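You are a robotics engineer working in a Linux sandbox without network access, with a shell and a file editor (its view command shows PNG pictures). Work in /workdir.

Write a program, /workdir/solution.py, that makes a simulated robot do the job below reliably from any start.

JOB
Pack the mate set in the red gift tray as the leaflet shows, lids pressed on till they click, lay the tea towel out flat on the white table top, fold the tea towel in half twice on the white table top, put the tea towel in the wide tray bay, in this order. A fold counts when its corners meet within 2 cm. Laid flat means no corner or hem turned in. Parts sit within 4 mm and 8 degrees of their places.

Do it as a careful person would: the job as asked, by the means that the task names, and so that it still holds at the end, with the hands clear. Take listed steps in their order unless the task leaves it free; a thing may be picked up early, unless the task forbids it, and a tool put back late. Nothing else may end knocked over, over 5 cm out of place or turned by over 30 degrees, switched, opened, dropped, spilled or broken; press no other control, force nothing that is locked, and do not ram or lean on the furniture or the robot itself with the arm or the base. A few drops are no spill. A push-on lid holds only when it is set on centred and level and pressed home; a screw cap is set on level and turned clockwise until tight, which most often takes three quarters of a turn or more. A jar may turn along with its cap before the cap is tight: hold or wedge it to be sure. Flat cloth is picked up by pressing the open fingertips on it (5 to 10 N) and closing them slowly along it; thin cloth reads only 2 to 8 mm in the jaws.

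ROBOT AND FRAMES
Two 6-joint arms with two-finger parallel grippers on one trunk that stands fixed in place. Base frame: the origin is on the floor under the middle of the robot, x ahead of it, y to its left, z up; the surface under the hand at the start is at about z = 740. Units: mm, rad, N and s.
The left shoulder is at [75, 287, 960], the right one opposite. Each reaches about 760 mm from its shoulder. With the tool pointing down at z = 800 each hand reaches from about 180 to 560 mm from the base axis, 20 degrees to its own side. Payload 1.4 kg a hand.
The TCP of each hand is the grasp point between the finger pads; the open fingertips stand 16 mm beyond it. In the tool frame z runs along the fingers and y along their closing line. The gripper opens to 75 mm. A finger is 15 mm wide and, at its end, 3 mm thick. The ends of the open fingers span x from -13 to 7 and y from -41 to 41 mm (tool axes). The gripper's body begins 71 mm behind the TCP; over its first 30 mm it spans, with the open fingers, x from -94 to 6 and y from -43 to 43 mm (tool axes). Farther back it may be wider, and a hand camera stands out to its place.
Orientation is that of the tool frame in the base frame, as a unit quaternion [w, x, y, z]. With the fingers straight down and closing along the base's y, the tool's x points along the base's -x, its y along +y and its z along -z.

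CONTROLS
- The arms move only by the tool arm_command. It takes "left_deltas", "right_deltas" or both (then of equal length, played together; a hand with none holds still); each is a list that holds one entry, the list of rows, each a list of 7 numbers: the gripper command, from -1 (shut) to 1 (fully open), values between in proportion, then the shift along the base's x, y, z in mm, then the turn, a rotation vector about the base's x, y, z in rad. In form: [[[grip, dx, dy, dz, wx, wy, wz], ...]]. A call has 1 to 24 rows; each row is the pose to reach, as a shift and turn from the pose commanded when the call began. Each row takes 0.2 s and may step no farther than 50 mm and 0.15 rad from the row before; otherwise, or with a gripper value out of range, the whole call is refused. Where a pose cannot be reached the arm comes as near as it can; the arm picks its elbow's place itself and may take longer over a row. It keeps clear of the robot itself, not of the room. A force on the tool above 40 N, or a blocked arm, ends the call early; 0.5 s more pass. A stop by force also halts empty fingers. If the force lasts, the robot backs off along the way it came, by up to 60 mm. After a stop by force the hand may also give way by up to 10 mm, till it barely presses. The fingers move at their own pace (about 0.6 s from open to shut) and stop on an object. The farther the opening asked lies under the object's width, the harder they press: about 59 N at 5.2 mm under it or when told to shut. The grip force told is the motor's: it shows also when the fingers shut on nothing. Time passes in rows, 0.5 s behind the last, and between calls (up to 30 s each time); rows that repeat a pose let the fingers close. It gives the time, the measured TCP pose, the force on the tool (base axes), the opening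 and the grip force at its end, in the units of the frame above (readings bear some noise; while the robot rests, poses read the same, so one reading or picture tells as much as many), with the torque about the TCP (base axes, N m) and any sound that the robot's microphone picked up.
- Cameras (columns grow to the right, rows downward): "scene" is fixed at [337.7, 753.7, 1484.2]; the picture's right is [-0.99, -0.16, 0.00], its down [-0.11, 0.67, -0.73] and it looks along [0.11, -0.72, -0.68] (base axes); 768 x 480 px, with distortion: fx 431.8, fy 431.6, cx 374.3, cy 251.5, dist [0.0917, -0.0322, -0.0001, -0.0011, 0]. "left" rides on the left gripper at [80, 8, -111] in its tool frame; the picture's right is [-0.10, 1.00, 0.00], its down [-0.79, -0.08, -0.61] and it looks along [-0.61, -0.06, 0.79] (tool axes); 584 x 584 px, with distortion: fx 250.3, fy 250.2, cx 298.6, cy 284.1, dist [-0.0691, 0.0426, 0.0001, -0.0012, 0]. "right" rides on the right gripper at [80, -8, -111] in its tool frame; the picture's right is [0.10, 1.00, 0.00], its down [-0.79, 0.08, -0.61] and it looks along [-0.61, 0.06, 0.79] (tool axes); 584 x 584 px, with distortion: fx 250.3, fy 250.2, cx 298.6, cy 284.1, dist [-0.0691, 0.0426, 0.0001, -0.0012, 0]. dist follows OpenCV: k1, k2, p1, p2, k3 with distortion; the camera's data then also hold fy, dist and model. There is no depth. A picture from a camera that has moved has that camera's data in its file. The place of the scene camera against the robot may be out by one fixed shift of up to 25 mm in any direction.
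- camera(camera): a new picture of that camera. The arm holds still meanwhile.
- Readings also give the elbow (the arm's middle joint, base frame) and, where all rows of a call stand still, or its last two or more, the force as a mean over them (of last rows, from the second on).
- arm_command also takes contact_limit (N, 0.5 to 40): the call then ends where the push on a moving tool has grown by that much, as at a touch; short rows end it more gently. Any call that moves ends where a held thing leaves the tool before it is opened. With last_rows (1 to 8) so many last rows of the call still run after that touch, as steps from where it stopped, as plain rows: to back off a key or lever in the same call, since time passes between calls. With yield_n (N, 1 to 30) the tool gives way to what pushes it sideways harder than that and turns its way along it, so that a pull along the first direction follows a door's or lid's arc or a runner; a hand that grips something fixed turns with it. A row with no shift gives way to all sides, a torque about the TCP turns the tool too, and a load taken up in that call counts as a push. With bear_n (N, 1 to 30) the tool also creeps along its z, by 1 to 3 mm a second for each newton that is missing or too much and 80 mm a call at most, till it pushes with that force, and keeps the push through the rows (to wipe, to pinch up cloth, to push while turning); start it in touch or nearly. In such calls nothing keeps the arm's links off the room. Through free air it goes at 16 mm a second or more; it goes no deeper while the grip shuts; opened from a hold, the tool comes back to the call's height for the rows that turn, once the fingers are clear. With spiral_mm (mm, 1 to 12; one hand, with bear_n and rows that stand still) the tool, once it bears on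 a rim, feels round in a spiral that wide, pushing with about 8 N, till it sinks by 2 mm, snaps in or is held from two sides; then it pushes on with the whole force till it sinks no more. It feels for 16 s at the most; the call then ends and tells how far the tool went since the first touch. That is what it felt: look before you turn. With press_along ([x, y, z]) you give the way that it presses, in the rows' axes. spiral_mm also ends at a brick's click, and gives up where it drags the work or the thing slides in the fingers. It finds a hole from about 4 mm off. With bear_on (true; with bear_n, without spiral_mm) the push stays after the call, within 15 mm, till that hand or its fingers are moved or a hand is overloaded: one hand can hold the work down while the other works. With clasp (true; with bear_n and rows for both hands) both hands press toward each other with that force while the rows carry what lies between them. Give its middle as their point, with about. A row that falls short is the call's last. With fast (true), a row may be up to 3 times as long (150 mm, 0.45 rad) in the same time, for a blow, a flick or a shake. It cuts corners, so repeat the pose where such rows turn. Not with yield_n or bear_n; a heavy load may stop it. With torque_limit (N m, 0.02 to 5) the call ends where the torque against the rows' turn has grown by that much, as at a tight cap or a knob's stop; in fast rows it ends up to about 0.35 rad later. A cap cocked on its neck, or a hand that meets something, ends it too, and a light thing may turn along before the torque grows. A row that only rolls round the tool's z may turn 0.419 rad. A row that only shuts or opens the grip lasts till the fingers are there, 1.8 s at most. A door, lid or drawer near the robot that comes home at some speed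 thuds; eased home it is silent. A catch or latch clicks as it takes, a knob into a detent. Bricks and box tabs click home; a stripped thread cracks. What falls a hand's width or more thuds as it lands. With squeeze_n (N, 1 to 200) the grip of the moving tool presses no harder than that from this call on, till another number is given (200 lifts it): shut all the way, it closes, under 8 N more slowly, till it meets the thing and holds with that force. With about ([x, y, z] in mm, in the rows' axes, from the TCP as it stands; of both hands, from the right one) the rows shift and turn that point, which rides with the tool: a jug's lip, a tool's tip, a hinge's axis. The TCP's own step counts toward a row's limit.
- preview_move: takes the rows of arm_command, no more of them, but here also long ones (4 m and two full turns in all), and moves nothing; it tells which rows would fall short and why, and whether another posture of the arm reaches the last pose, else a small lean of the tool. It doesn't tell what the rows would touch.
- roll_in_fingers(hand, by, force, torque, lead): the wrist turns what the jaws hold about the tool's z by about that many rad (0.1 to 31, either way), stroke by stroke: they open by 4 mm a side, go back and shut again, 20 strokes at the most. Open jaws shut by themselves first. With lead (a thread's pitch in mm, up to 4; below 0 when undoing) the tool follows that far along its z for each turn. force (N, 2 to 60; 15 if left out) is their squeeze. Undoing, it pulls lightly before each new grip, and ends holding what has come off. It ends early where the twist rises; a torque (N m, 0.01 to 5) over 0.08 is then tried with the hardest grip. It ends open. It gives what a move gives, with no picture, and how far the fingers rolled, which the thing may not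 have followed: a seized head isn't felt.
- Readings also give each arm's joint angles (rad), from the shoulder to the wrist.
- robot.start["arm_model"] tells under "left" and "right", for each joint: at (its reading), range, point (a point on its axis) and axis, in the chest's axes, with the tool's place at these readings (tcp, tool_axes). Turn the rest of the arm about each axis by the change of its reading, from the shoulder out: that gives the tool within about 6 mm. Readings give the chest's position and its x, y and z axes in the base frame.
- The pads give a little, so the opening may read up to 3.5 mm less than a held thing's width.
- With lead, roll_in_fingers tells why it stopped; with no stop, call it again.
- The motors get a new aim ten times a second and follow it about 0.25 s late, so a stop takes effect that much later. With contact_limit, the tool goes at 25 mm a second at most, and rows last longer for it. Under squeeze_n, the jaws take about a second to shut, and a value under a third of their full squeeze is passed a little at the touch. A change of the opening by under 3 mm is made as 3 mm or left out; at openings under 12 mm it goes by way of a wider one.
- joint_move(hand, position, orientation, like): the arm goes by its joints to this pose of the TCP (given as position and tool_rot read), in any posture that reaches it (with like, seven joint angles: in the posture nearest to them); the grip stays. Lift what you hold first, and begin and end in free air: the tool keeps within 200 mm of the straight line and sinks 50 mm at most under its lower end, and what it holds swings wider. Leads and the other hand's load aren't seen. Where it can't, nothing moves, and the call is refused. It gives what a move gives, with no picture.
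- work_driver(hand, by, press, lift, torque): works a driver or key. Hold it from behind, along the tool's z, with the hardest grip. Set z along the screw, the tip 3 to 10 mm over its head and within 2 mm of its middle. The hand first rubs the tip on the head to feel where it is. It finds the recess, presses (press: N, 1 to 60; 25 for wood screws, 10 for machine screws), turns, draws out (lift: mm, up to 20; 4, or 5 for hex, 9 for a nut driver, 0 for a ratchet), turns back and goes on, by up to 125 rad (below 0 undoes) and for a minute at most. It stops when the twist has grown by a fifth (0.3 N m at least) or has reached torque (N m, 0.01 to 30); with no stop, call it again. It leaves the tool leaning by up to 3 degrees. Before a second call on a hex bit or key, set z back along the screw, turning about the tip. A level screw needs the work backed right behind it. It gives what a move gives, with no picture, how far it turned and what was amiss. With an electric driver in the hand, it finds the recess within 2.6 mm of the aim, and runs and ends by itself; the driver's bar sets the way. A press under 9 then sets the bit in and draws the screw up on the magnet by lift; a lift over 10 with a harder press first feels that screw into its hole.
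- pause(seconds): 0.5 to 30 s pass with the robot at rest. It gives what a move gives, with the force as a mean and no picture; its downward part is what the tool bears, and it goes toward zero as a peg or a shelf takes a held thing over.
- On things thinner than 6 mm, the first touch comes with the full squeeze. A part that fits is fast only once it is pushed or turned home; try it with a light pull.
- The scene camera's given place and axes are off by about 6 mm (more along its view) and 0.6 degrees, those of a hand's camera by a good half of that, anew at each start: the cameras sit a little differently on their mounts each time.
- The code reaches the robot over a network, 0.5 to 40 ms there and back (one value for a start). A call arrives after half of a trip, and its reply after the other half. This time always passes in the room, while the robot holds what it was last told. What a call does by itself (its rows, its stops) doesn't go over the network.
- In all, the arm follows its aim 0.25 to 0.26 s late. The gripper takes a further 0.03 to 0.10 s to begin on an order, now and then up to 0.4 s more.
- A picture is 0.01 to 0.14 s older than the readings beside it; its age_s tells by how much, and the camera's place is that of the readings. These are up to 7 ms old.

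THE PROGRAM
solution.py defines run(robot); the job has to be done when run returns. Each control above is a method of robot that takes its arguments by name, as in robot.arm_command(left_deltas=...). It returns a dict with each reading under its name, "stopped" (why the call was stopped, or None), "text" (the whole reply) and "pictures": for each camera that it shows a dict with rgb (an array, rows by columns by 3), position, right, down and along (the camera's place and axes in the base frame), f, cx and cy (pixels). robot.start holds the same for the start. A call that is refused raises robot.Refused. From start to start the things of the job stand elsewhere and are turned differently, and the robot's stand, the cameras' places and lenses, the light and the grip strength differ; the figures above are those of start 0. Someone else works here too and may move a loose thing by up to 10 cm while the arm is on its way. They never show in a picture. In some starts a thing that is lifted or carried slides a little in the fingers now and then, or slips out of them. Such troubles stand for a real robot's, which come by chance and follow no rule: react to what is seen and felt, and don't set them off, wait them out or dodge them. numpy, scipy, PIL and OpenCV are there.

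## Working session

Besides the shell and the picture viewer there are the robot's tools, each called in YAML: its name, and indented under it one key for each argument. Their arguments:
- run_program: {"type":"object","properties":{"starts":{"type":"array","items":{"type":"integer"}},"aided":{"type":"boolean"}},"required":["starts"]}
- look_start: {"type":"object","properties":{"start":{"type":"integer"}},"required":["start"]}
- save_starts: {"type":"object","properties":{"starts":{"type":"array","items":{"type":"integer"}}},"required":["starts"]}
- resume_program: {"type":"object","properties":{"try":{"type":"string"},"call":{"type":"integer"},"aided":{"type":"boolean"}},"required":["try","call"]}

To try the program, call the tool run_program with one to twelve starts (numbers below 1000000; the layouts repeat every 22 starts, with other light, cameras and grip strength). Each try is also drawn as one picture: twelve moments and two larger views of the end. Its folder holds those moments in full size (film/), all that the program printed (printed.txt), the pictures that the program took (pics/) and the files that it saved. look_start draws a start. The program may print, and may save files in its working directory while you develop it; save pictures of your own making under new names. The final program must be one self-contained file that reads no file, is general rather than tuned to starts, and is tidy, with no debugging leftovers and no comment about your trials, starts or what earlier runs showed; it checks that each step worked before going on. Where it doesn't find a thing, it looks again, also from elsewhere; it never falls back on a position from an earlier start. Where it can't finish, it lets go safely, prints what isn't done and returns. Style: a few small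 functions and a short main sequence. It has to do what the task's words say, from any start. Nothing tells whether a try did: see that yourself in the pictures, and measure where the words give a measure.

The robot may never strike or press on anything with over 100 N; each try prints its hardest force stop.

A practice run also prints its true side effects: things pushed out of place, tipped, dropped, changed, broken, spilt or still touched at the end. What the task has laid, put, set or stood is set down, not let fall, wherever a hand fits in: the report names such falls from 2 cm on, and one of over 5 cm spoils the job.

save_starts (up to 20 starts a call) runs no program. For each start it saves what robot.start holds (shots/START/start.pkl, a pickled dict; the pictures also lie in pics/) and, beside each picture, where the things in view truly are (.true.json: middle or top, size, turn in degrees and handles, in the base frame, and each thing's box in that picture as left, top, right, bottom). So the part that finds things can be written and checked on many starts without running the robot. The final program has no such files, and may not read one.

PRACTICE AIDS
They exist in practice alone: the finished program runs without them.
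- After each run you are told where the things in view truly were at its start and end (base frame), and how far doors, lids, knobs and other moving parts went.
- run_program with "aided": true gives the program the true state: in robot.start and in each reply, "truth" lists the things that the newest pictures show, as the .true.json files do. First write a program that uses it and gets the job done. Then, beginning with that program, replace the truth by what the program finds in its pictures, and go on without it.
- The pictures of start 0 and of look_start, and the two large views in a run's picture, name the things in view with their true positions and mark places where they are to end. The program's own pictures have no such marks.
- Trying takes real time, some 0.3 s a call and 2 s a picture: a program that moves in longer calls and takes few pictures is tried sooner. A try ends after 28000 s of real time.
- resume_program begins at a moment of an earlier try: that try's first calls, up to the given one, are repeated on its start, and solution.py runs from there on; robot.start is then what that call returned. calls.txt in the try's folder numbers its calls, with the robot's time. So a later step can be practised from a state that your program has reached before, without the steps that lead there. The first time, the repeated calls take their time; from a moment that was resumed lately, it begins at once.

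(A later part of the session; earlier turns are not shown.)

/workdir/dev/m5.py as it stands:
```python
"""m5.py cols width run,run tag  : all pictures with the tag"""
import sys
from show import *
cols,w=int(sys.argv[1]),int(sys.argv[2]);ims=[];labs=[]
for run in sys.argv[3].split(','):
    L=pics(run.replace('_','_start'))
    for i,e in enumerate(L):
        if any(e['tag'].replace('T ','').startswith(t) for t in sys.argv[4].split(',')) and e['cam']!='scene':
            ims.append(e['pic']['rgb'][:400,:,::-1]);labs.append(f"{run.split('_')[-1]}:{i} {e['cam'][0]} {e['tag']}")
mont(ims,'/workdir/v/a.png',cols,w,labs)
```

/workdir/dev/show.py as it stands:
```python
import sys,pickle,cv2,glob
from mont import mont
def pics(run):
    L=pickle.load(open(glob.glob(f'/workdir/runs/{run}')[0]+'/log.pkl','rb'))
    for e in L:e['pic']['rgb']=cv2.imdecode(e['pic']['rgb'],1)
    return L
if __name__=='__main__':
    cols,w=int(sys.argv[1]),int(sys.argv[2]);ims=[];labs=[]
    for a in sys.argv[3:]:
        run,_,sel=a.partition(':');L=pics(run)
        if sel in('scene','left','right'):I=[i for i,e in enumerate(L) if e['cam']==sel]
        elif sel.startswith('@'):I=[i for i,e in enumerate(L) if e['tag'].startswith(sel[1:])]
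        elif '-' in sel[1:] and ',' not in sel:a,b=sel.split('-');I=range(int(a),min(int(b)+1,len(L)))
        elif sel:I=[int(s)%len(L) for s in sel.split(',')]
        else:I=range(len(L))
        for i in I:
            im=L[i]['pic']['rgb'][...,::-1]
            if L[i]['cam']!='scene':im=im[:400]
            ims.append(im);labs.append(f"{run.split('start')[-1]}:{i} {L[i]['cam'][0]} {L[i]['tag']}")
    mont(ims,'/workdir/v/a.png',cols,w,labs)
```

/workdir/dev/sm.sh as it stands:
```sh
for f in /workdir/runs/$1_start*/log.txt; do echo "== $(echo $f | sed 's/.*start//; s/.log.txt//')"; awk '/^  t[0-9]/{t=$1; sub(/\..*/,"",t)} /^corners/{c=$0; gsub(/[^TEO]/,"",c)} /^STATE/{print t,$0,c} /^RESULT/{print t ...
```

run_program:
  starts: [100,101,102,103,104,105,106,107,108,109,110,111]
  aided: true

```text
start 100: the program ran to its end; ended at 425 s after 249 calls; force stops 0; side effects: none; picture: runs/058_start100/film.png
truly, at the start (base frame, mm): green yerba tin middle [600.0, -295.0, 789.0], turned -90.0 degrees; pink sugar tin middle [600.0, -375.0, 789.0], turned -90.0 degrees; orange coffee tin middle [600.0, -215.0, 789.0], turned -90.0 degrees; wooden mate cup middle [656.0, -499.0, 783.0], turned -96.0 degrees; steel drinking straw middle [517.0, -509.0, 770.0], turned -90.0 degrees; green tin lid middle [516.0, -169.0, 753.0], turned 18.0 degrees; pink tin lid middle [518.0, -295.0, 754.0], turned -90.0 degrees; orange tin lid middle [518.0, -375.0, 754.0], turned -90.0 degrees; tea towel middle [409.0, 132.0, 764.0], its own corners [[399.0, 112.0, 741.0], [532.0, 190.0, 741.0], [489.0, 76.0, 741.0], [299.0, 53.0, 741.0]], 18% lying open; white table top top [520.0, -90.0, 740.0], turned -90.0 degrees; wide tray bay top [310.0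, -301.0, 745.0], turned -90.0 degrees; red gift tray middle [310.0, -390.0, 757.0], turned -90.0 degrees; mate set board middle [560.0, -390.0, 758.0], turned -90.0 degrees
truly, at the end (base frame, mm): green yerba tin middle [600.0, -295.0, 789.0], turned -90.0 degrees; pink sugar tin middle [600.0, -375.0, 789.0], turned -90.0 degrees; orange coffee tin middle [600.0, -215.0, 789.0], turned -90.0 degrees; wooden mate cup middle [656.0, -499.0, 783.0], turned -96.0 degrees; steel drinking straw middle [517.0, -510.0, 770.0], turned -90.0 degrees; green tin lid middle [516.0, -168.0, 753.0], turned 18.0 degrees; pink tin lid middle [518.0, -295.0, 754.0], turned -90.0 degrees; orange tin lid middle [518.0, -375.0, 754.0], turned -90.0 degrees; tea towel middle [320.0, -314.0, 749.0], its own corners [[423.0, -217.0, 750.0], [420.0, -215.0, 748.0], [419.0, -216.0, 746.0], [423.0, -223.0, 753.0]], 25% lying open; white table top top [520.0, -90.0, 740.0], turned -90.0 degrees; wide tray bay top [310.0, -301.0, 745.0], turned -90.0 degrees; red gift tray middle [310.0, -390.0, 757.0], turned -90.0 degrees; mate set board middle [560.0, -390.0, 758.0], turned -90.0 degrees

start 101: the program ran to its end; ended at 380 s after 214 calls; force stops 0; side effects: none; picture: runs/058_start101/film.png
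truly, at the start (base frame, mm): green yerba tin middle [600.0, -295.0, 789.0], turned -90.0 degrees; pink sugar tin middle [631.0, -385.0, 789.0], turned -131.0 degrees; orange coffee tin middle [600.0, -215.0, 789.0], turned -90.0 degrees; wooden mate cup middle [606.0, -536.0, 785.0], turned 92.0 degrees; steel drinking straw middle [517.0, -509.0, 770.0], turned -90.0 degrees; green tin lid middle [518.0, -215.0, 754.0], turned -90.0 degrees; pink tin lid middle [518.0, -295.0, 754.0], turned -90.0 degrees; orange tin lid middle [528.0, -364.0, 754.0], turned 89.0 degrees; tea towel middle [346.0, 151.0, 764.0], its own corners [[333.0, 128.0, 741.0], [477.0, 197.0, 741.0], [418.0, 103.0, 750.0], [231.0, 78.0, 741.0]], 18% lying open; white table top top [520.0, -90.0, 740.0], turned -90.0 degrees; wide tray bay top [310.0, -301.0, 745.0], turned -90.0 degrees; red gift tray middle [310.0, -390.0, 757.0], turned -90.0 degrees; mate set board middle [560.0, -390.0, 758.0], turned -90.0 degrees
truly, at the end (base frame, mm): green yerba tin middle [600.0, -295.0, 789.0], turned -90.0 degrees; pink sugar tin middle [631.0, -385.0, 789.0], turned -131.0 degrees; orange coffee tin middle [600.0, -215.0, 789.0], turned -90.0 degrees; wooden mate cup middle [606.0, -536.0, 785.0], turned 92.0 degrees; steel drinking straw middle [517.0, -509.0, 770.0], turned -90.0 degrees; green tin lid middle [518.0, -215.0, 754.0], turned -90.0 degrees; pink tin lid middle [518.0, -295.0, 754.0], turned -90.0 degrees; orange tin lid middle [528.0, -364.0, 754.0], turned 89.0 degrees; tea towel middle [312.0, -303.0, 749.0], its own corners [[425.0, -213.0, 746.0], [410.0, -210.0, 748.0], [410.0, -209.0, 746.0], [426.0, -211.0, 747.0]], 25% lying open; white table top top [520.0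, -90.0, 740.0], turned -90.0 degrees; wide tray bay top [310.0, -301.0, 745.0], turned -90.0 degrees; red gift tray middle [310.0, -390.0, 757.0], turned -90.0 degrees; mate set board middle [560.0, -390.0, 758.0], turned -90.0 degrees

start 102: the program ran to its end; ended at 931 s after 520 calls; force stops 0; side effects: mate towel is still touched; picture: runs/058_start102/film.png
truly, at the start (base frame, mm): green yerba tin middle [600.0, -295.0, 789.0], turned -90.0 degrees; pink sugar tin middle [600.0, -375.0, 789.0], turned -90.0 degrees; orange coffee tin middle [623.0, -177.0, 789.0], turned 111.0 degrees; wooden mate cup middle [622.0, -505.0, 785.0], turned 90.0 degrees; steel drinking straw middle [518.0, -509.0, 770.0], turned -90.0 degrees; green tin lid middle [518.0, -215.0, 754.0], turned -90.0 degrees; pink tin lid middle [518.0, -295.0, 754.0], turned -90.0 degrees; orange tin lid middle [518.0, -375.0, 754.0], turned -90.0 degrees; tea towel middle [384.0, 158.0, 764.0], its own corners [[360.0, 144.0, 741.0], [515.0, 209.0, 741.0], [450.0, 127.0, 741.0], [225.0, 108.0, 741.0]], 20% lying open; white table top top [520.0, -90.0, 740.0], turned -90.0 degrees; wide tray bay top [310.0, -301.0, 745.0], turned -90.0 degrees; red gift tray middle [310.0, -390.0, 757.0], turned -90.0 degrees; mate set board middle [560.0, -390.0, 758.0], turned -90.0 degrees
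truly, at the end (base frame, mm): green yerba tin middle [600.0, -295.0, 789.0], turned -90.0 degrees; pink sugar tin middle [600.0, -375.0, 789.0], turned -90.0 degrees; orange coffee tin middle [623.0, -177.0, 789.0], turned 111.0 degrees; wooden mate cup middle [622.0, -505.0, 785.0], turned 90.0 degrees; steel drinking straw middle [518.0, -509.0, 770.0], turned -90.0 degrees; green tin lid middle [518.0, -215.0, 754.0], turned -90.0 degrees; pink tin lid middle [518.0, -295.0, 754.0], turned -90.0 degrees; orange tin lid middle [518.0, -375.0, 754.0], turned -90.0 degrees; tea towel middle [464.0, 134.0, 750.0], its own corners [[546.0, -88.0, 741.0], [563.0, 371.0, 746.0], [386.0, 312.0, 741.0], [571.0, -60.0, 741.0]], 48% lying open; white table top top [520.0, -90.0, 740.0], turned -90.0 degrees; wide tray bay top [310.0, -301.0, 745.0], turned -90.0 degrees; mate set leaflet middle [728.0, 95.0, 873.0], turned -85.0 degrees; mate set board middle [560.0, -390.0, 758.0], turned -90.0 degrees; red gift tray middle [310.0, -390.0, 757.0], turned -90.0 degrees
^^^^
  File "solution.py", line 2053, in note
    if reply['time_s'] > STOP: raise Stop()
                               ^^^^^^^^^^^^
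<run_path>.Stop

start 103: the program ran to its end; ended at 930 s after 540 calls; force stops 0; side effects: mate towel is still touched; picture: runs/058_start103/film.png
truly, at the start (base frame, mm): green yerba tin middle [600.0, -295.0, 789.0], turned -90.0 degrees; pink sugar tin middle [600.0, -375.0, 789.0], turned -90.0 degrees; orange coffee tin middle [600.0, -215.0, 789.0], turned -90.0 degrees; wooden mate cup middle [582.0, -500.0, 785.0], turned -41.0 degrees; steel drinking straw middle [517.0, -509.0, 770.0], turned -90.0 degrees; green tin lid middle [518.0, -215.0, 754.0], turned -90.0 degrees; pink tin lid middle [518.0, -295.0, 754.0], turned -90.0 degrees; orange tin lid middle [518.0, -375.0, 754.0], turned -90.0 degrees; tea towel middle [364.0, 148.0, 765.0], its own corners [[352.0, 121.0, 741.0], [492.0, 196.0, 741.0], [435.0, 105.0, 748.0], [263.0, 59.0, 741.0]], 17% lying open; white table top top [520.0, -90.0, 740.0], turned -90.0 degrees; wide tray bay top [310.0, -301.0, 745.0], turned -90.0 degrees; red gift tray middle [310.0, -390.0, 757.0], turned -90.0 degrees; mate set board middle [560.0, -390.0, 758.0], turned -90.0 degrees
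truly, at the end (base frame, mm): green yerba tin middle [600.0, -295.0, 789.0], turned -90.0 degrees; pink sugar tin middle [600.0, -375.0, 789.0], turned -90.0 degrees; orange coffee tin middle [600.0, -215.0, 789.0], turned -90.0 degrees; wooden mate cup middle [582.0, -500.0, 785.0], turned -41.0 degrees; green tin lid middle [518.0, -215.0, 754.0], turned -90.0 degrees; pink tin lid middle [518.0, -295.0, 754.0], turned -90.0 degrees; orange tin lid middle [518.0, -375.0, 754.0], turned -90.0 degrees; tea towel middle [419.0, 98.0, 826.0], its own corners [[377.0, -81.0, 741.0], [387.0, 255.0, 957.0], [473.0, 289.0, 741.0], [390.0, -57.0, 955.0]], 23% lying open; white table top top [520.0, -90.0, 740.0], turned -90.0 degrees; wide tray bay top [310.0, -301.0, 745.0], turned -90.0 degrees; mate set leaflet middle [747.0, 81.0, 873.0], turned -90.0 degrees
^^^^
  File "solution.py", line 2053, in note
    if reply['time_s'] > STOP: raise Stop()
                               ^^^^^^^^^^^^
<run_path>.Stop

start 104: the program ran to its end; ended at 931 s after 499 calls; force stops 0; side effects: mate towel is still touched; picture: runs/058_start104/film.png
truly, at the start (base frame, mm): green yerba tin middle [609.0, -250.0, 789.0], turned -163.0 degrees; pink sugar tin middle [600.0, -375.0, 789.0], turned -90.0 degrees; wooden mate cup middle [583.0, -549.0, 785.0], turned 60.0 degrees; steel drinking straw middle [517.0, -510.0, 770.0], turned -90.0 degrees; green tin lid middle [541.0, -169.0, 753.0], turned -95.0 degrees; pink tin lid middle [518.0, -295.0, 754.0], turned -90.0 degrees; orange tin lid middle [594.0, -463.0, 754.0], turned -94.0 degrees; tea towel middle [387.0, 150.0, 763.0], its own corners [[362.0, 140.0, 741.0], [528.0, 122.0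, 741.0], [423.0, 69.0, 741.0], [240.0, 147.0, 741.0]], 18% lying open; white table top top [520.0, -90.0, 740.0], turned -90.0 degrees; wide tray bay top [310.0, -301.0, 745.0], turned -90.0 degrees; red gift tray middle [310.0, -390.0, 757.0], turned -90.0 degrees; mate set board middle [560.0, -390.0, 758.0], turned -90.0 degrees; mate set leaflet middle [703.0, 101.0, 873.0], turned -88.0 degrees
truly, at the end (base frame, mm): green yerba tin middle [609.0, -250.0, 789.0], turned -163.0 degrees; pink sugar tin middle [600.0, -375.0, 789.0], turned -90.0 degrees; orange coffee tin middle [621.0, -161.0, 787.0], turned -3.0 degrees; wooden mate cup middle [583.0, -549.0, 785.0], turned 60.0 degrees; steel drinking straw middle [517.0, -510.0, 770.0], turned -90.0 degrees; green tin lid middle [541.0, -169.0, 753.0], turned -95.0 degrees; pink tin lid middle [518.0, -295.0, 754.0], turned -90.0 degrees; orange tin lid middle [594.0, -463.0, 754.0], turned -94.0 degrees; tea towel middle [234.0, 154.0, 757.0], its own corners [[410.0, 252.0, 741.0], [279.0, 154.0, 741.0], [259.0, -13.0, 746.0], [227.0, 343.0, 745.0]], 26% lying open; white table top top [520.0, -90.0, 740.0], turned -90.0 degrees; wide tray bay top [310.0, -301.0, 745.0], turned -90.0 degrees; red gift tray middle [310.0, -390.0, 757.0], turned -90.0 degrees
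^^^^
  File "solution.py", line 2053, in note
    if reply['time_s'] > STOP: raise Stop()
                               ^^^^^^^^^^^^
<run_path>.Stop

start 105: the program ran to its end; ended at 933 s after 530 calls; force stops 2, the hardest at 43 N; side effects: mate towel is still touched; picture: runs/058_start105/film.png
truly, at the start (base frame, mm): green yerba tin middle [600.0, -295.0, 789.0], turned -90.0 degrees; pink sugar tin middle [600.0, -375.0, 789.0], turned -90.0 degrees; orange coffee tin middle [637.0, -181.0, 789.0], turned 86.0 degrees; wooden mate cup middle [632.0, -545.0, 785.0], turned 55.0 degrees; steel drinking straw middle [518.0, -509.0, 770.0], turned -90.0 degrees; green tin lid middle [518.0, -215.0, 754.0], turned -90.0 degrees; pink tin lid middle [518.0, -295.0, 754.0], turned -90.0 degrees; orange tin lid middle [518.0, -375.0, 754.0], turned -90.0 degrees; tea towel middle [343.0, 123.0, 765.0], its own corners [[323.0, 103.0, 741.0], [480.0, 156.0, 741.0], [406.0, 61.0, 746.0], [201.0, 79.0, 741.0]], 18% lying open; white table top top [520.0, -90.0, 740.0], turned -90.0 degrees; wide tray bay top [310.0, -301.0, 745.0], turned -90.0 degrees; red gift tray middle [310.0, -390.0, 757.0], turned -90.0 degrees; mate set board middle [560.0, -390.0, 758.0], turned -90.0 degrees
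truly, at the end (base frame, mm): green yerba tin middle [601.0, -295.0, 789.0], turned -90.0 degrees; pink sugar tin middle [601.0, -375.0, 789.0], turned -90.0 degrees; orange coffee tin middle [637.0, -181.0, 789.0], turned 87.0 degrees; wooden mate cup middle [634.0, -545.0, 785.0], turned 55.0 degrees; steel drinking straw middle [519.0, -510.0, 770.0], turned -90.0 degrees; green tin lid middle [521.0, -215.0, 754.0], turned -90.0 degrees; pink tin lid middle [519.0, -295.0, 754.0], turned -90.0 degrees; orange tin lid middle [519.0, -375.0, 754.0], turned -90.0 degrees; tea towel middle [260.0, 217.0, 746.0], its own corners [[294.0, 345.0, 745.0], [188.0, -18.0, 741.0], [491.0, 130.0, 742.0], [212.0, 496.0, 741.0]], 61% lying open; white table top top [520.0, -90.0, 740.0], turned -90.0 degrees; wide tray bay top [341.0, -223.0, 748.0], turned -94.0 degrees; red gift tray middle [334.0, -312.0, 761.0], turned -94.0 degrees; mate set leaflet middle [780.0, 10.0, 873.0], turned -90.0 degrees; yellow t-shirt middle [783.0, 380.0, 772.0], its own corners (two of the hem, then the upper outer ends) [[704.0, 375.0, 741.0], [776.0, 383.0, 741.0], [832.0, 281.0, 741.0], [728.0, 457.0, 741.0]], the middle of its top edge [867.0, 357.0, 745.0], 21% lying open
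^^^^
  File "solution.py", line 2053, in note
    if reply['time_s'] > STOP: raise Stop()
                               ^^^^^^^^^^^^
<run_path>.Stop

start 106: the program ran to its end; ended at 456 s after 253 calls; force stops 0; side effects: none; picture: runs/058_start106/film.png
truly, at the start (base frame, mm): green yerba tin middle [631.0, -288.0, 789.0], turned 2.0 degrees; pink sugar tin middle [630.0, -375.0, 789.0], turned -144.0 degrees; orange coffee tin middle [608.0, -165.0, 788.0], turned -22.0 degrees; wooden mate cup middle [604.0, -465.0, 785.0], turned -90.0 degrees; steel drinking straw middle [522.0, -510.0, 770.0], turned -90.0 degrees; green tin lid middle [522.0, -185.0, 754.0], turned -22.0 degrees; pink tin lid middle [520.0, -378.0, 754.0], turned -94.0 degrees; orange tin lid middle [599.0, -547.0, 754.0], turned -131.0 degrees; tea towel middle [344.0, 97.0, 764.0], its own corners [[326.0, 92.0, 741.0], [481.0, 84.0, 741.0], [393.0, 19.0, 750.0], [201.0, 87.0, 741.0]], 19% lying open; white table top top [520.0, -90.0, 740.0], turned -90.0 degrees; wide tray bay top [310.0, -301.0, 745.0], turned -90.0 degrees; red gift tray middle [310.0, -390.0, 757.0], turned -90.0 degrees; mate set board middle [564.0, -390.0, 758.0], turned -90.0 degrees
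truly, at the end (base frame, mm): green yerba tin middle [631.0, -288.0, 789.0], turned 2.0 degrees; pink sugar tin middle [630.0, -375.0, 789.0], turned -144.0 degrees; orange coffee tin middle [608.0, -165.0, 788.0], turned -22.0 degrees; wooden mate cup middle [604.0, -465.0, 785.0], turned -90.0 degrees; steel drinking straw middle [522.0, -510.0, 770.0], turned -90.0 degrees; green tin lid middle [522.0, -185.0, 754.0], turned -22.0 degrees; pink tin lid middle [520.0, -378.0, 754.0], turned -94.0 degrees; orange tin lid middle [599.0, -547.0, 754.0], turned -131.0 degrees; tea towel middle [318.0, -303.0, 749.0], its own corners [[430.0, -217.0, 753.0], [431.0, -216.0, 750.0], [430.0, -218.0, 746.0], [428.0, -225.0, 756.0]], 25% lying open; white table top top [520.0, -90.0, 740.0], turned -90.0 degrees; wide tray bay top [310.0, -301.0, 745.0], turned -90.0 degrees; red gift tray middle [310.0, -390.0, 757.0], turned -90.0 degrees; mate set board middle [564.0, -390.0, 758.0], turned -90.0 degrees

start 107: the program ran to its end; ended at 425 s after 237 calls; force stops 0; side effects: none; picture: runs/058_start107/film.png
truly, at the start (base frame, mm): green yerba tin middle [600.0, -295.0, 789.0], turned -90.0 degrees; pink sugar tin middle [651.0, -376.0, 787.0], turned 154.0 degrees; orange coffee tin middle [619.0, -163.0, 787.0], turned 173.0 degrees; wooden mate cup middle [652.0, -550.0, 784.0], turned 120.0 degrees; steel drinking straw middle [518.0, -509.0, 770.0], turned -90.0 degrees; green tin lid middle [525.0, -184.0, 754.0], turned 175.0 degrees; pink tin lid middle [518.0, -295.0, 754.0], turned -90.0 degrees; orange tin lid middle [518.0, -375.0, 754.0], turned -90.0 degrees; tea towel middle [408.0, 121.0, 766.0], its own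 corners [[377.0, 107.0, 741.0], [541.0, 91.0, 741.0], [456.0, 37.0, 741.0], [258.0, 129.0, 741.0]], 18% lying open; white table top top [520.0, -90.0, 740.0], turned -90.0 degrees; wide tray bay top [310.0, -301.0, 745.0], turned -90.0 degrees; red gift tray middle [310.0, -390.0, 757.0], turned -90.0 degrees; mate set board middle [560.0, -390.0, 758.0], turned -90.0 degrees
truly, at the end (base frame, mm): green yerba tin middle [600.0, -295.0, 789.0], turned -90.0 degrees; pink sugar tin middle [651.0, -376.0, 787.0], turned 154.0 degrees; orange coffee tin middle [619.0, -163.0, 787.0], turned 173.0 degrees; wooden mate cup middle [652.0, -550.0, 784.0], turned 120.0 degrees; steel drinking straw middle [518.0, -509.0, 770.0], turned -90.0 degrees; green tin lid middle [525.0, -184.0, 754.0], turned 175.0 degrees; pink tin lid middle [518.0, -295.0, 754.0], turned -90.0 degrees; orange tin lid middle [518.0, -375.0, 754.0], turned -90.0 degrees; tea towel middle [316.0, -307.0, 750.0], its own corners [[425.0, -218.0, 752.0], [418.0, -214.0, 749.0], [419.0, -215.0, 746.0], [423.0, -221.0, 755.0]], 25% lying open; white table top top [520.0, -90.0, 740.0], turned -90.0 degrees; wide tray bay top [310.0, -301.0, 745.0], turned -90.0 degrees; red gift tray middle [310.0, -390.0, 757.0], turned -90.0 degrees; mate set board middle [560.0, -390.0, 758.0], turned -90.0 degrees

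start 108: the program ran to its end; ended at 485 s after 271 calls; force stops 0; side effects: none; picture: runs/058_start108/film.png
truly, at the start (base frame, mm): green yerba tin middle [600.0, -295.0, 789.0], turned -90.0 degrees; pink sugar tin middle [634.0, -407.0, 789.0], turned 28.0 degrees; orange coffee tin middle [593.0, -190.0, 789.0], turned -80.0 degrees; wooden mate cup middle [633.0, -484.0, 785.0], turned 2.0 degrees; steel drinking straw middle [517.0, -509.0, 770.0], turned -90.0 degrees; green tin lid middle [518.0, -215.0, 754.0], turned -90.0 degrees; pink tin lid middle [518.0, -295.0, 754.0], turned -90.0 degrees; orange tin lid middle [518.0, -375.0, 754.0], turned -90.0 degrees; tea towel middle [397.0, 107.0, 767.0], its own corners [[381.0, 80.0, 741.0], [517.0, 152.0, 741.0], [456.0, 56.0, 746.0], [271.0, 38.0, 741.0]], 16% lying open; white table top top [520.0, -90.0, 740.0], turned -90.0 degrees; wide tray bay top [310.0, -301.0, 745.0], turned -90.0 degrees; red gift tray middle [310.0, -390.0, 757.0], turned -90.0 degrees; mate set board middle [560.0, -390.0, 758.0], turned -90.0 degrees
truly, at the end (base frame, mm): green yerba tin middle [600.0, -295.0, 789.0], turned -90.0 degrees; pink sugar tin middle [634.0, -407.0, 789.0], turned 28.0 degrees; orange coffee tin middle [593.0, -190.0, 789.0], turned -80.0 degrees; wooden mate cup middle [633.0, -484.0, 785.0], turned 2.0 degrees; steel drinking straw middle [517.0, -510.0, 770.0], turned -90.0 degrees; green tin lid middle [518.0, -215.0, 754.0], turned -90.0 degrees; pink tin lid middle [518.0, -295.0, 754.0], turned -90.0 degrees; orange tin lid middle [518.0, -375.0, 754.0], turned -90.0 degrees; tea towel middle [323.0, -305.0, 750.0], its own corners [[427.0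, -217.0, 748.0], [433.0, -220.0, 748.0], [436.0, -213.0, 746.0], [433.0, -226.0, 752.0]], 25% lying open; white table top top [520.0, -90.0, 740.0], turned -90.0 degrees; wide tray bay top [310.0, -301.0, 745.0], turned -90.0 degrees; red gift tray middle [310.0, -390.0, 757.0], turned -90.0 degrees; mate set board middle [560.0, -390.0, 758.0], turned -90.0 degrees

start 109: the program ran to its end; ended at 931 s after 508 calls; force stops 0; side effects: mate towel is still touched; picture: runs/058_start109/film.png
truly, at the start (base frame, mm): green yerba tin middle [629.0, -301.0, 789.0], turned -98.0 degrees; pink sugar tin middle [655.0, -388.0, 787.0], turned 154.0 degrees; orange coffee tin middle [610.0, -222.0, 789.0], turned -101.0 degrees; wooden mate cup middle [615.0, -492.0, 785.0], turned -33.0 degrees; steel drinking straw middle [517.0, -509.0, 770.0], turned -90.0 degrees; green tin lid middle [520.0, -167.0, 753.0], turned 124.0 degrees; pink tin lid middle [518.0, -295.0, 754.0], turned -90.0 degrees; orange tin lid middle [518.0, -375.0, 754.0], turned -90.0 degrees; tea towel middle [337.0, 114.0, 765.0], its own corners [[315.0, 97.0, 741.0], [477.0, 128.0, 741.0], [404.0, 51.0, 741.0], [199.0, 60.0, 741.0]], 19% lying open; white table top top [520.0, -90.0, 740.0], turned -90.0 degrees; wide tray bay top [310.0, -301.0, 745.0], turned -90.0 degrees; red gift tray middle [310.0, -390.0, 757.0], turned -90.0 degrees; mate set board middle [560.0, -390.0, 758.0], turned -90.0 degrees; mate set leaflet middle [739.0, 70.0, 873.0], turned -78.0 degrees
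truly, at the end (base frame, mm): green yerba tin middle [629.0, -301.0, 789.0], turned -98.0 degrees; pink sugar tin middle [655.0, -388.0, 787.0], turned 154.0 degrees; orange coffee tin middle [610.0, -222.0, 789.0], turned -101.0 degrees; wooden mate cup middle [615.0, -492.0, 785.0], turned -33.0 degrees; steel drinking straw middle [517.0, -509.0, 770.0], turned -90.0 degrees; green tin lid middle [520.0, -167.0, 753.0], turned 124.0 degrees; pink tin lid middle [518.0, -295.0, 754.0], turned -90.0 degrees; orange tin lid middle [518.0, -375.0, 754.0], turned -90.0 degrees; tea towel middle [400.0, 164.0, 872.0], its own corners [[408.0, 164.0, 889.0], [409.0, 368.0, 985.0], [299.0, 290.0, 741.0], [366.0, 20.0, 917.0]], 29% lying open; white table top top [520.0, -90.0, 740.0], turned -90.0 degrees; wide tray bay top [310.0, -301.0, 745.0], turned -90.0 degrees; mate set leaflet middle [739.0, 70.0, 873.0], turned -78.0 degrees; yellow t-shirt middle [783.0, 380.0, 772.0], its own corners (two of the hem, then the upper outer ends) [[704.0, 375.0, 741.0], [776.0, 383.0, 741.0], [832.0, 281.0, 741.0], [728.0, 456.0, 741.0]], the middle of its top edge [867.0, 357.0, 745.0], 21% lying open; red gift tray middle [310.0, -390.0, 757.0], turned -90.0 degrees
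^^^^
  File "solution.py", line 2053, in note
    if reply['time_s'] > STOP: raise Stop()
                               ^^^^^^^^^^^^
<run_path>.Stop

start 110: the program ran to its end; ended at 937 s after 534 calls; force stops 0; side effects: mate towel is still touched; picture: runs/058_start110/film.png
truly, at the start (base frame, mm): green yerba tin middle [650.0, -295.0, 789.0], turned -90.0 degrees; pink sugar tin middle [650.0, -375.0, 789.0], turned -90.0 degrees; orange coffee tin middle [650.0, -215.0, 789.0], turned -90.0 degrees; wooden mate cup middle [675.0, -500.0, 785.0], turned 43.0 degrees; steel drinking straw middle [568.0, -509.0, 770.0], turned -90.0 degrees; green tin lid middle [568.0, -215.0, 754.0], turned -90.0 degrees; pink tin lid middle [568.0, -295.0, 754.0], turned -90.0 degrees; orange tin lid middle [568.0, -375.0, 754.0], turned -90.0 degrees; tea towel middle [382.0, 142.0, 766.0], its own corners [[357.0, 121.0, 741.0], [512.0, 184.0, 741.0], [450.0, 94.0, 749.0], [258.0, 61.0, 741.0]], 17% lying open; white table top top [570.0, -90.0, 740.0], turned -90.0 degrees; wide tray bay top [360.0, -301.0, 745.0], turned -90.0 degrees; red gift tray middle [360.0, -390.0, 757.0], turned -90.0 degrees; mate set board middle [610.0, -390.0, 758.0], turned -90.0 degrees
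truly, at the end (base frame, mm): green yerba tin middle [650.0, -295.0, 789.0], turned -90.0 degrees; pink sugar tin middle [650.0, -375.0, 789.0], turned -90.0 degrees; orange coffee tin middle [650.0, -215.0, 789.0], turned -90.0 degrees; wooden mate cup middle [675.0, -500.0, 785.0], turned 43.0 degrees; steel drinking straw middle [568.0, -509.0, 770.0], turned -90.0 degrees; green tin lid middle [568.0, -215.0, 754.0], turned -90.0 degrees; pink tin lid middle [568.0, -295.0, 754.0], turned -90.0 degrees; orange tin lid middle [568.0, -375.0, 754.0], turned -90.0 degrees; tea towel middle [269.0, 180.0, 746.0], its own corners [[470.0, 355.0, 741.0], [265.0, 223.0, 747.0], [190.0, -69.0, 749.0], [222.0, 369.0, 750.0]], 42% lying open; white table top top [570.0, -90.0, 740.0], turned -90.0 degrees; yellow t-shirt middle [833.0, 380.0, 772.0], its own corners (two of the hem, then the upper outer ends) [[754.0, 375.0, 741.0], [826.0, 383.0, 741.0], [882.0, 281.0, 741.0], [778.0, 457.0, 741.0]], the middle of its top edge [917.0, 357.0, 745.0], 21% lying open; red gift tray middle [360.0, -390.0, 757.0], turned -90.0 degrees
^^^^
  File "solution.py", line 2053, in note
    if reply['time_s'] > STOP: raise Stop()
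                               ^^^^^^^^^^^^
<run_path>.Stop

start 111: the program ran to its end; ended at 601 s after 342 calls; force stops 0; side effects: none; picture: runs/058_start111/film.png
truly, at the start (base frame, mm): green yerba tin middle [655.0, -244.0, 787.0], turned -5.0 degrees; pink sugar tin middle [600.0, -325.0, 789.0], turned -90.0 degrees; orange coffee tin middle [634.0, -424.0, 789.0], turned -105.0 degrees; wooden mate cup middle [594.0, -520.0, 785.0], turned 111.0 degrees; steel drinking straw middle [517.0, -459.0, 770.0], turned -90.0 degrees; green tin lid middle [518.0, -165.0, 754.0], turned -90.0 degrees; pink tin lid middle [518.0, -245.0, 754.0], turned -90.0 degrees; orange tin lid middle [518.0, -325.0, 754.0], turned -90.0 degrees; tea towel middle [335.0, 210.0, 766.0], its own corners [[324.0, 186.0, 741.0], [463.0, 234.0, 741.0], [404.0, 150.0, 759.0], [213.0, 160.0, 741.0]], 16% lying open; white table top top [520.0, -40.0, 740.0], turned -90.0 degrees; wide tray bay top [310.0, -251.0, 745.0], turned -90.0 degrees; red gift tray middle [310.0, -340.0, 757.0], turned -90.0 degrees; mate set board middle [560.0, -340.0, 758.0], turned -90.0 degrees; mate set leaflet middle [704.0, 138.0, 873.0], turned -105.0 degrees
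truly, at the end (base frame, mm): green yerba tin middle [655.0, -244.0, 787.0], turned -5.0 degrees; pink sugar tin middle [600.0, -325.0, 789.0], turned -90.0 degrees; orange coffee tin middle [634.0, -424.0, 789.0], turned -105.0 degrees; wooden mate cup middle [594.0, -520.0, 785.0], turned 111.0 degrees; steel drinking straw middle [517.0, -459.0, 770.0], turned -90.0 degrees; green tin lid middle [518.0, -165.0, 754.0], turned -90.0 degrees; pink tin lid middle [518.0, -245.0, 754.0], turned -90.0 degrees; orange tin lid middle [518.0, -325.0, 754.0], turned -90.0 degrees; tea towel middle [323.0, -253.0, 749.0], its own corners [[433.0, -166.0, 754.0], [434.0, -163.0, 752.0], [432.0, -164.0, 746.0], [431.0, -176.0, 755.0]], 26% lying open; white table top top [520.0, -40.0, 740.0], turned -90.0 degrees; wide tray bay top [310.0, -251.0, 745.0], turned -90.0 degrees; red gift tray middle [310.0, -340.0, 757.0], turned -90.0 degrees; mate set board middle [560.0, -340.0, 758.0], turned -90.0 degrees
```

```bash
cd /workdir; for s in 102 103 104 105 109 110; do echo "== $s"; bash dev/sm.sh 058 | awk -v s="$s" '/^==/{p=index($0,s)>0} p' | grep -E "STATE|lay |hems|fold1|fold2|judged|carried|on rim|bay |place|trouble|plan" | cut -c1-190; done
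```

```text
== 102
t42 STATE 0 [-297,-490,-209,-244,-274,-239],[0,0,0,0],0.2,819.0 [] 
t153 lay near 482
t192 lay near 379
t210 STATE 1 [9,-78,-24,-106,-56,-72],[0,0,12,0],0.78,772.0 [near] OO
t266 lay far 393
t286 STATE 2 [5,8,-5,-19,-15,3],[0,0,4,13],0.97,756.0 [near,far] OEO
t338 lay near 372
t357 STATE 3 [9,1,2,-28,-1,10],[0,0,5,2],0.95,761.0 [near,far,near] OOO
t410 lay far 394
t429 STATE 4 [9,13,0,-4,-4,6],[0,0,5,0],0.99,750.0 [near,far,near,far] OOO
t490 hems None 388 [[403,-31],[382,389],[397,435],[453,-32]]
t518 fold1 [[27.0],[35.0]] 03:[-47,-36,-2] 12:[5,-43,2] 32:[43,-474,2] max 510
t518 trouble the corners of the first fold do not meet
t526 STATE 0 [2,-71,-290,-306,-149,11],[0,2,0,2],0.49,762.0 [] TOOOE
t574 lay far 384
t593 STATE 1 [-29,-134,-310,-202,-169,-30],[0,36,0,16],0.46,777.0 [far] TE
t651 lay near 422
t669 STATE 2 [0,-97,-221,-103,-244,-81],[0,0,2,0],0.59,765.0 [far,near] OO
t727 lay far 395
t746 STATE 3 [8,11,1,-7,-8,2],[0,1,7,4],0.98,751.0 [far,near,far] OOOO
t798 hems None 386 [[421,-25],[384,389],[395,427],[439,-39]]
t826 fold1 [[28.0]] 03:[-13,-24,0] 12:[-2,-23,9] 32:[46,-464,0] max 489
t826 trouble the corners of the first fold do not meet
t833 STATE 0 [1,-92,-322,-326,-138,1],[0,9,0,0],0.47,771.0 [] OO
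t887 lay far 376
t906 STATE 1 [-10,-157,-329,-166,-145,-55],[2,0,0,1],0.48,795.0 [far] TO
== 103
t42 STATE 0 [-306,-497,-241,-242,-315,-287],[0,0,7,0],0.17,820.0 [] 
t157 lay near 347
t176 STATE 1 [-1,-36,-1,4,0,-46],[0,2,0,0],0.95,754.0 [near] OO
t235 lay far 389
t254 STATE 2 [5,-5,5,6,12,-5],[0,3,0,0],0.98,747.0 [near,far] OOOO
t305 hems 428 419 [[376,365],[410,-29],[439,-55],[422,406]]
t332 fold1 [[4.0],[14.0]] 03:[4,-16,2] 12:[0,-13,3] 32:[-26,475,0] max 489
t332 trouble the corners of the first fold do not meet
t340 STATE 0 [8,-122,-333,-336,-93,11],[2,3,0,0],0.51,758.0 [] OOOO
t388 lay far 382
t407 STATE 1 [5,6,0,6,6,5],[0,2,0,0],0.99,749.0 [far] OOO
t462 hems 440 415 [[377,362],[410,-26],[451,-55],[414,411]]
t489 fold1 [[13.0]] 03:[2,-12,4] 12:[-6,-7,4] 32:[-49,463,0] max 472
t489 trouble the corners of the first fold do not meet
t497 STATE 0 [-5,-128,-337,-340,-109,1],[4,4,0,0],0.49,763.0 [] OOOO
t551 lay far 372
t570 STATE 1 [3,5,-4,5,6,10],[0,2,0,0],0.98,752.0 [far] OOOO
t621 hems 443 413 [[376,362],[408,-31],[448,-58],[416,412]]
t650 fold1 [[4.0],[12.0]] 03:[17,-22,0] 12:[2,-6,2] 32:[-31,458,0] max 465
t703 fold2 [13.0,15.0,25.0] 03:[20,16,4] 12:[2,-6,3] 32:[-12,-14,5] max 26 770.0
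t703 judged 0 25
t703 trouble the corners of the second fold do not meet
t711 STATE 0 [-455,-573,-323,-343,-565,-447],[9,3,0,5],0.25,770.0 [] O
t780 lay near 409
t799 STATE 1 [-41,-154,-303,-337,-120,0],[16,0,3,0],0.35,765.0 [near] O
t858 lay far 438
t877 STATE 2 [-209,-115,-266,-41,-407,-64],[20,2,0,0],0.44,778.0 [near,far] O
== 104
t42 STATE 0 [-298,-488,-227,-231,-292,-266],[0,0,0,0],0.18,815.0 [] 
t134 lay near 374
t152 STATE 1 [6,9,-33,3,-52,-34],[0,1,0,10],0.95,762.0 [near] OOO
t215 lay far 393
t234 STATE 2 [9,10,-26,7,-28,-14],[0,2,1,0],0.99,756.0 [near,far] OOO
t288 lay near 373
t307 STATE 3 [8,-25,-86,-42,-66,-27],[0,2,0,0],0.84,770.0 [near,far,near] OOO
t359 lay far 389
t378 STATE 4 [-6,-8,-28,4,-24,-15],[1,2,0,0],0.98,757.0 [near,far,near,far] OEEO
t434 lay near 376
t453 STATE 5 [3,-7,-29,-34,-49,-24],[0,2,0,5],0.93,762.0 [near,far,near,far,near] EOO
t503 lay far 392
t522 STATE 6 [8,6,-13,4,-20,-18],[0,2,0,0],0.99,750.0 [near,far,near,far,near,far] OEOO
t599 lay near 507
t645 lay near 370
t663 STATE 7 [-247,-53,-76,-15,-441,-46],[3,5,0,19],0.42,767.0 [near,far,near,far,near,far,near] OO
t734 lay far 523
t759 STATE 8 [-121,-51,-80,-143,-472,-151],[0,11,6,6],0.25,783.0 [near,far,near,far,near,far,near,near] 
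t824 lay far 454
t870 lay near 365
t883 STATE 9 [-296,-304,-140,-210,-364,-111],[1,0,0,5],0.29,791.0 [near,far,near,far,near,far,near,near,near] 
== 105
t42 STATE 0 [-299,-488,-225,-229,-292,-259],[0,0,5,0],0.18,823.0 [] 
t130 lay near 380
t148 STATE 1 [2,6,-2,2,5,11],[0,1,0,0],0.99,748.0 [near] OOOO
t202 hems 445 435 [[390,361],[392,-26],[452,-69],[454,401]]
t228 fold1 [[4.0],[11.0]] 03:[-9,1,2] 12:[-4,4,4] 32:[4,476,4] max 477
t270 fold2 [4.0,9.0,17.0] 03:[-4,-9,-4] 12:[-3,4,1] 32:[4,-1,6] max 14 765.0
t270 judged 9 19
t270 trouble the corners of the second fold do not meet
t279 STATE 0 [-451,-571,-339,-344,-573,-461],[2,1,0,6],0.26,765.0 [] OO
t335 STATE 1 [-401,-473,-330,-301,-498,-338],[29,24,33,32],0.14,825.0 [near] 
t458 lay near 529
t503 lay near 371
t521 STATE 2 [-31,-165,-103,-181,-113,-104],[3,11,1,0],0.71,773.0 [near,near] O
t583 lay far 389
t602 STATE 3 [9,1,-13,4,2,2],[0,0,14,2],0.98,755.0 [near,near,far] OOOE
t646 lay near 372
t664 STATE 4 [0,5,-5,-8,-11,3],[0,0,12,3],0.96,754.0 [near,near,far,near] OOOO
t724 lay far 394
t742 STATE 5 [2,8,-20,6,-28,-15],[0,0,2,0],0.99,753.0 [near,near,far,near,far] OOTO
t788 lay near 373
t806 STATE 6 [9,-20,-22,-80,-47,-18],[0,0,1,0],0.87,787.0 [near,near,far,near,far,near] OOE
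t879 lay near 498
== 109
t42 STATE 0 [-300,-481,-227,-243,-295,-260],[0,0,0,0],0.19,819.0 [] 
t123 lay near 365
t142 STATE 1 [1,8,-46,6,-67,-38],[0,2,1,0],0.95,759.0 [near] OOO
t237 lay far 377
t256 STATE 2 [6,9,4,5,2,2],[4,2,0,0],1.0,752.0 [near,far] OOOO
t312 hems 435 423 [[400,374],[402,-25],[440,-73],[447,394]]
t338 fold1 [[13.0],[0.0]] 03:[1,4,1] 12:[8,13,2] 32:[10,470,1] max 474
t338 trouble the corners of the first fold do not meet
t346 STATE 0 [-4,-107,-345,-334,-124,5],[2,2,0,1],0.51,758.0 [] OOOO
t395 lay far 376
t414 STATE 1 [11,14,4,6,8,8],[0,3,1,0],1.0,748.0 [far] OOOO
t471 hems 425 395 [[395,372],[406,-26],[430,-67],[413,407]]
t497 fold1 [[8.0]] 03:[-4,2,0] 12:[9,12,4] 32:[-21,469,1] max 472
t497 trouble the corners of the first fold do not meet
t505 STATE 0 [-5,-110,-345,-334,-123,4],[1,4,0,1],0.5,764.0 [] OOO
t574 lay near 380
t592 STATE 1 [-3,-128,-295,-322,-127,-16],[0,6,0,0],0.5,761.0 [near] OEE
t639 lay far 379
t658 STATE 2 [6,3,0,6,9,5],[0,2,0,0],1.0,749.0 [near,far] OOOO
t711 hems 418 408 [[397,374],[407,-26],[421,-72],[421,399]]
t737 fold1 [[6.0],[0.0]] 03:[1,2,1] 12:[14,5,4] 32:[8,476,3] max 478
t790 fold2 [4.0,3.0,8.0] 03:[5,-6,-1] 12:[14,5,1] 32:[7,2,6] max 15 771.0
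t790 judged 4 10
t827 carried 03:[-5,6,-1] 12:[-14,-4,2] 32:[-7,-4,6] max 15
t832 on rim 03:[-6,1,-3] 12:[-13,-4,0] 32:[-8,-1,6] max 14 [-0.3 71.  55.4] [ 0.2 -0.5 -0.8]
t847 bay [21.8 30.6] -88 room -32 03:[-6,2,-2] 12:[-13,-2,-1] 32:[-8,-1,5] max 14 799.0
t865 trouble the folded towel is not where it should be
t874 STATE 0 [-457,-575,-287,-342,-514,-397],[51,44,34,21],0.24,792.0 [] E
== 110
t42 STATE 0 [-298,-485,-233,-240,-299,-270],[0,0,8,0],0.17,822.0 [] 
t144 lay near 379
t162 STATE 1 [-5,4,-2,5,2,10],[0,1,1,0],0.99,749.0 [near] OOO
t220 hems 447 423 [[392,346],[401,-30],[449,-69],[444,402]]
t248 fold1 [[6.0],[8.0]] 03:[-10,6,2] 12:[4,7,3] 32:[-7,477,0] max 483
t302 fold2 [3.0,7.0,17.0] 03:[-5,-7,-4] 12:[5,6,3] 32:[3,-6,4] max 20 768.0
t302 judged 6 19
t302 trouble the corners of the second fold do not meet
t311 STATE 0 [-445,-568,-340,-341,-569,-458],[0,3,0,4],0.26,768.0 [] OO
t441 lay near 408
t459 STATE 1 [-69,-108,-309,-140,-217,-31],[17,0,3,21],0.51,766.0 [near] O
t535 lay far 551
t574 lay near 394
t592 STATE 2 [-325,-414,-22,-102,-131,-60],[19,1,2,0],0.32,780.0 [near,near] 
t659 lay far 495
t705 lay near 284
t723 STATE 3 [-241,-121,-23,4,-179,-146],[2,0,0,2],0.69,780.0 [near,near,near] 
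t842 lay near 496
t884 lay near 379
t902 STATE 4 [-211,-48,-100,-36,-427,-13],[9,5,0,9],0.44,774.0 [near,near,near,near] O
```

```bash
cd /workdir; grep -n "" runs/058_start105/log.txt | awk -F: '$1>0' | grep -E "t(27[0-9]|2[89][0-9]|3[0-9][0-9]|4[0-5][0-9]) " | cut -c1-170 | head -50; echo; grep -E "t(8[3-9][0-9]) " runs/058_start109/log.txt | cut -c1-200; cd dev; python3 m5.py 6 300 058_103,058_109,058_102 "fold1 check"; cp ../v/a.png ../v/b.png; python3 m5.py 4 400 058_109 "bay look,rim,T on rim"; cp ../v/a.png ../v/c.png
```

```text
(no output)
```

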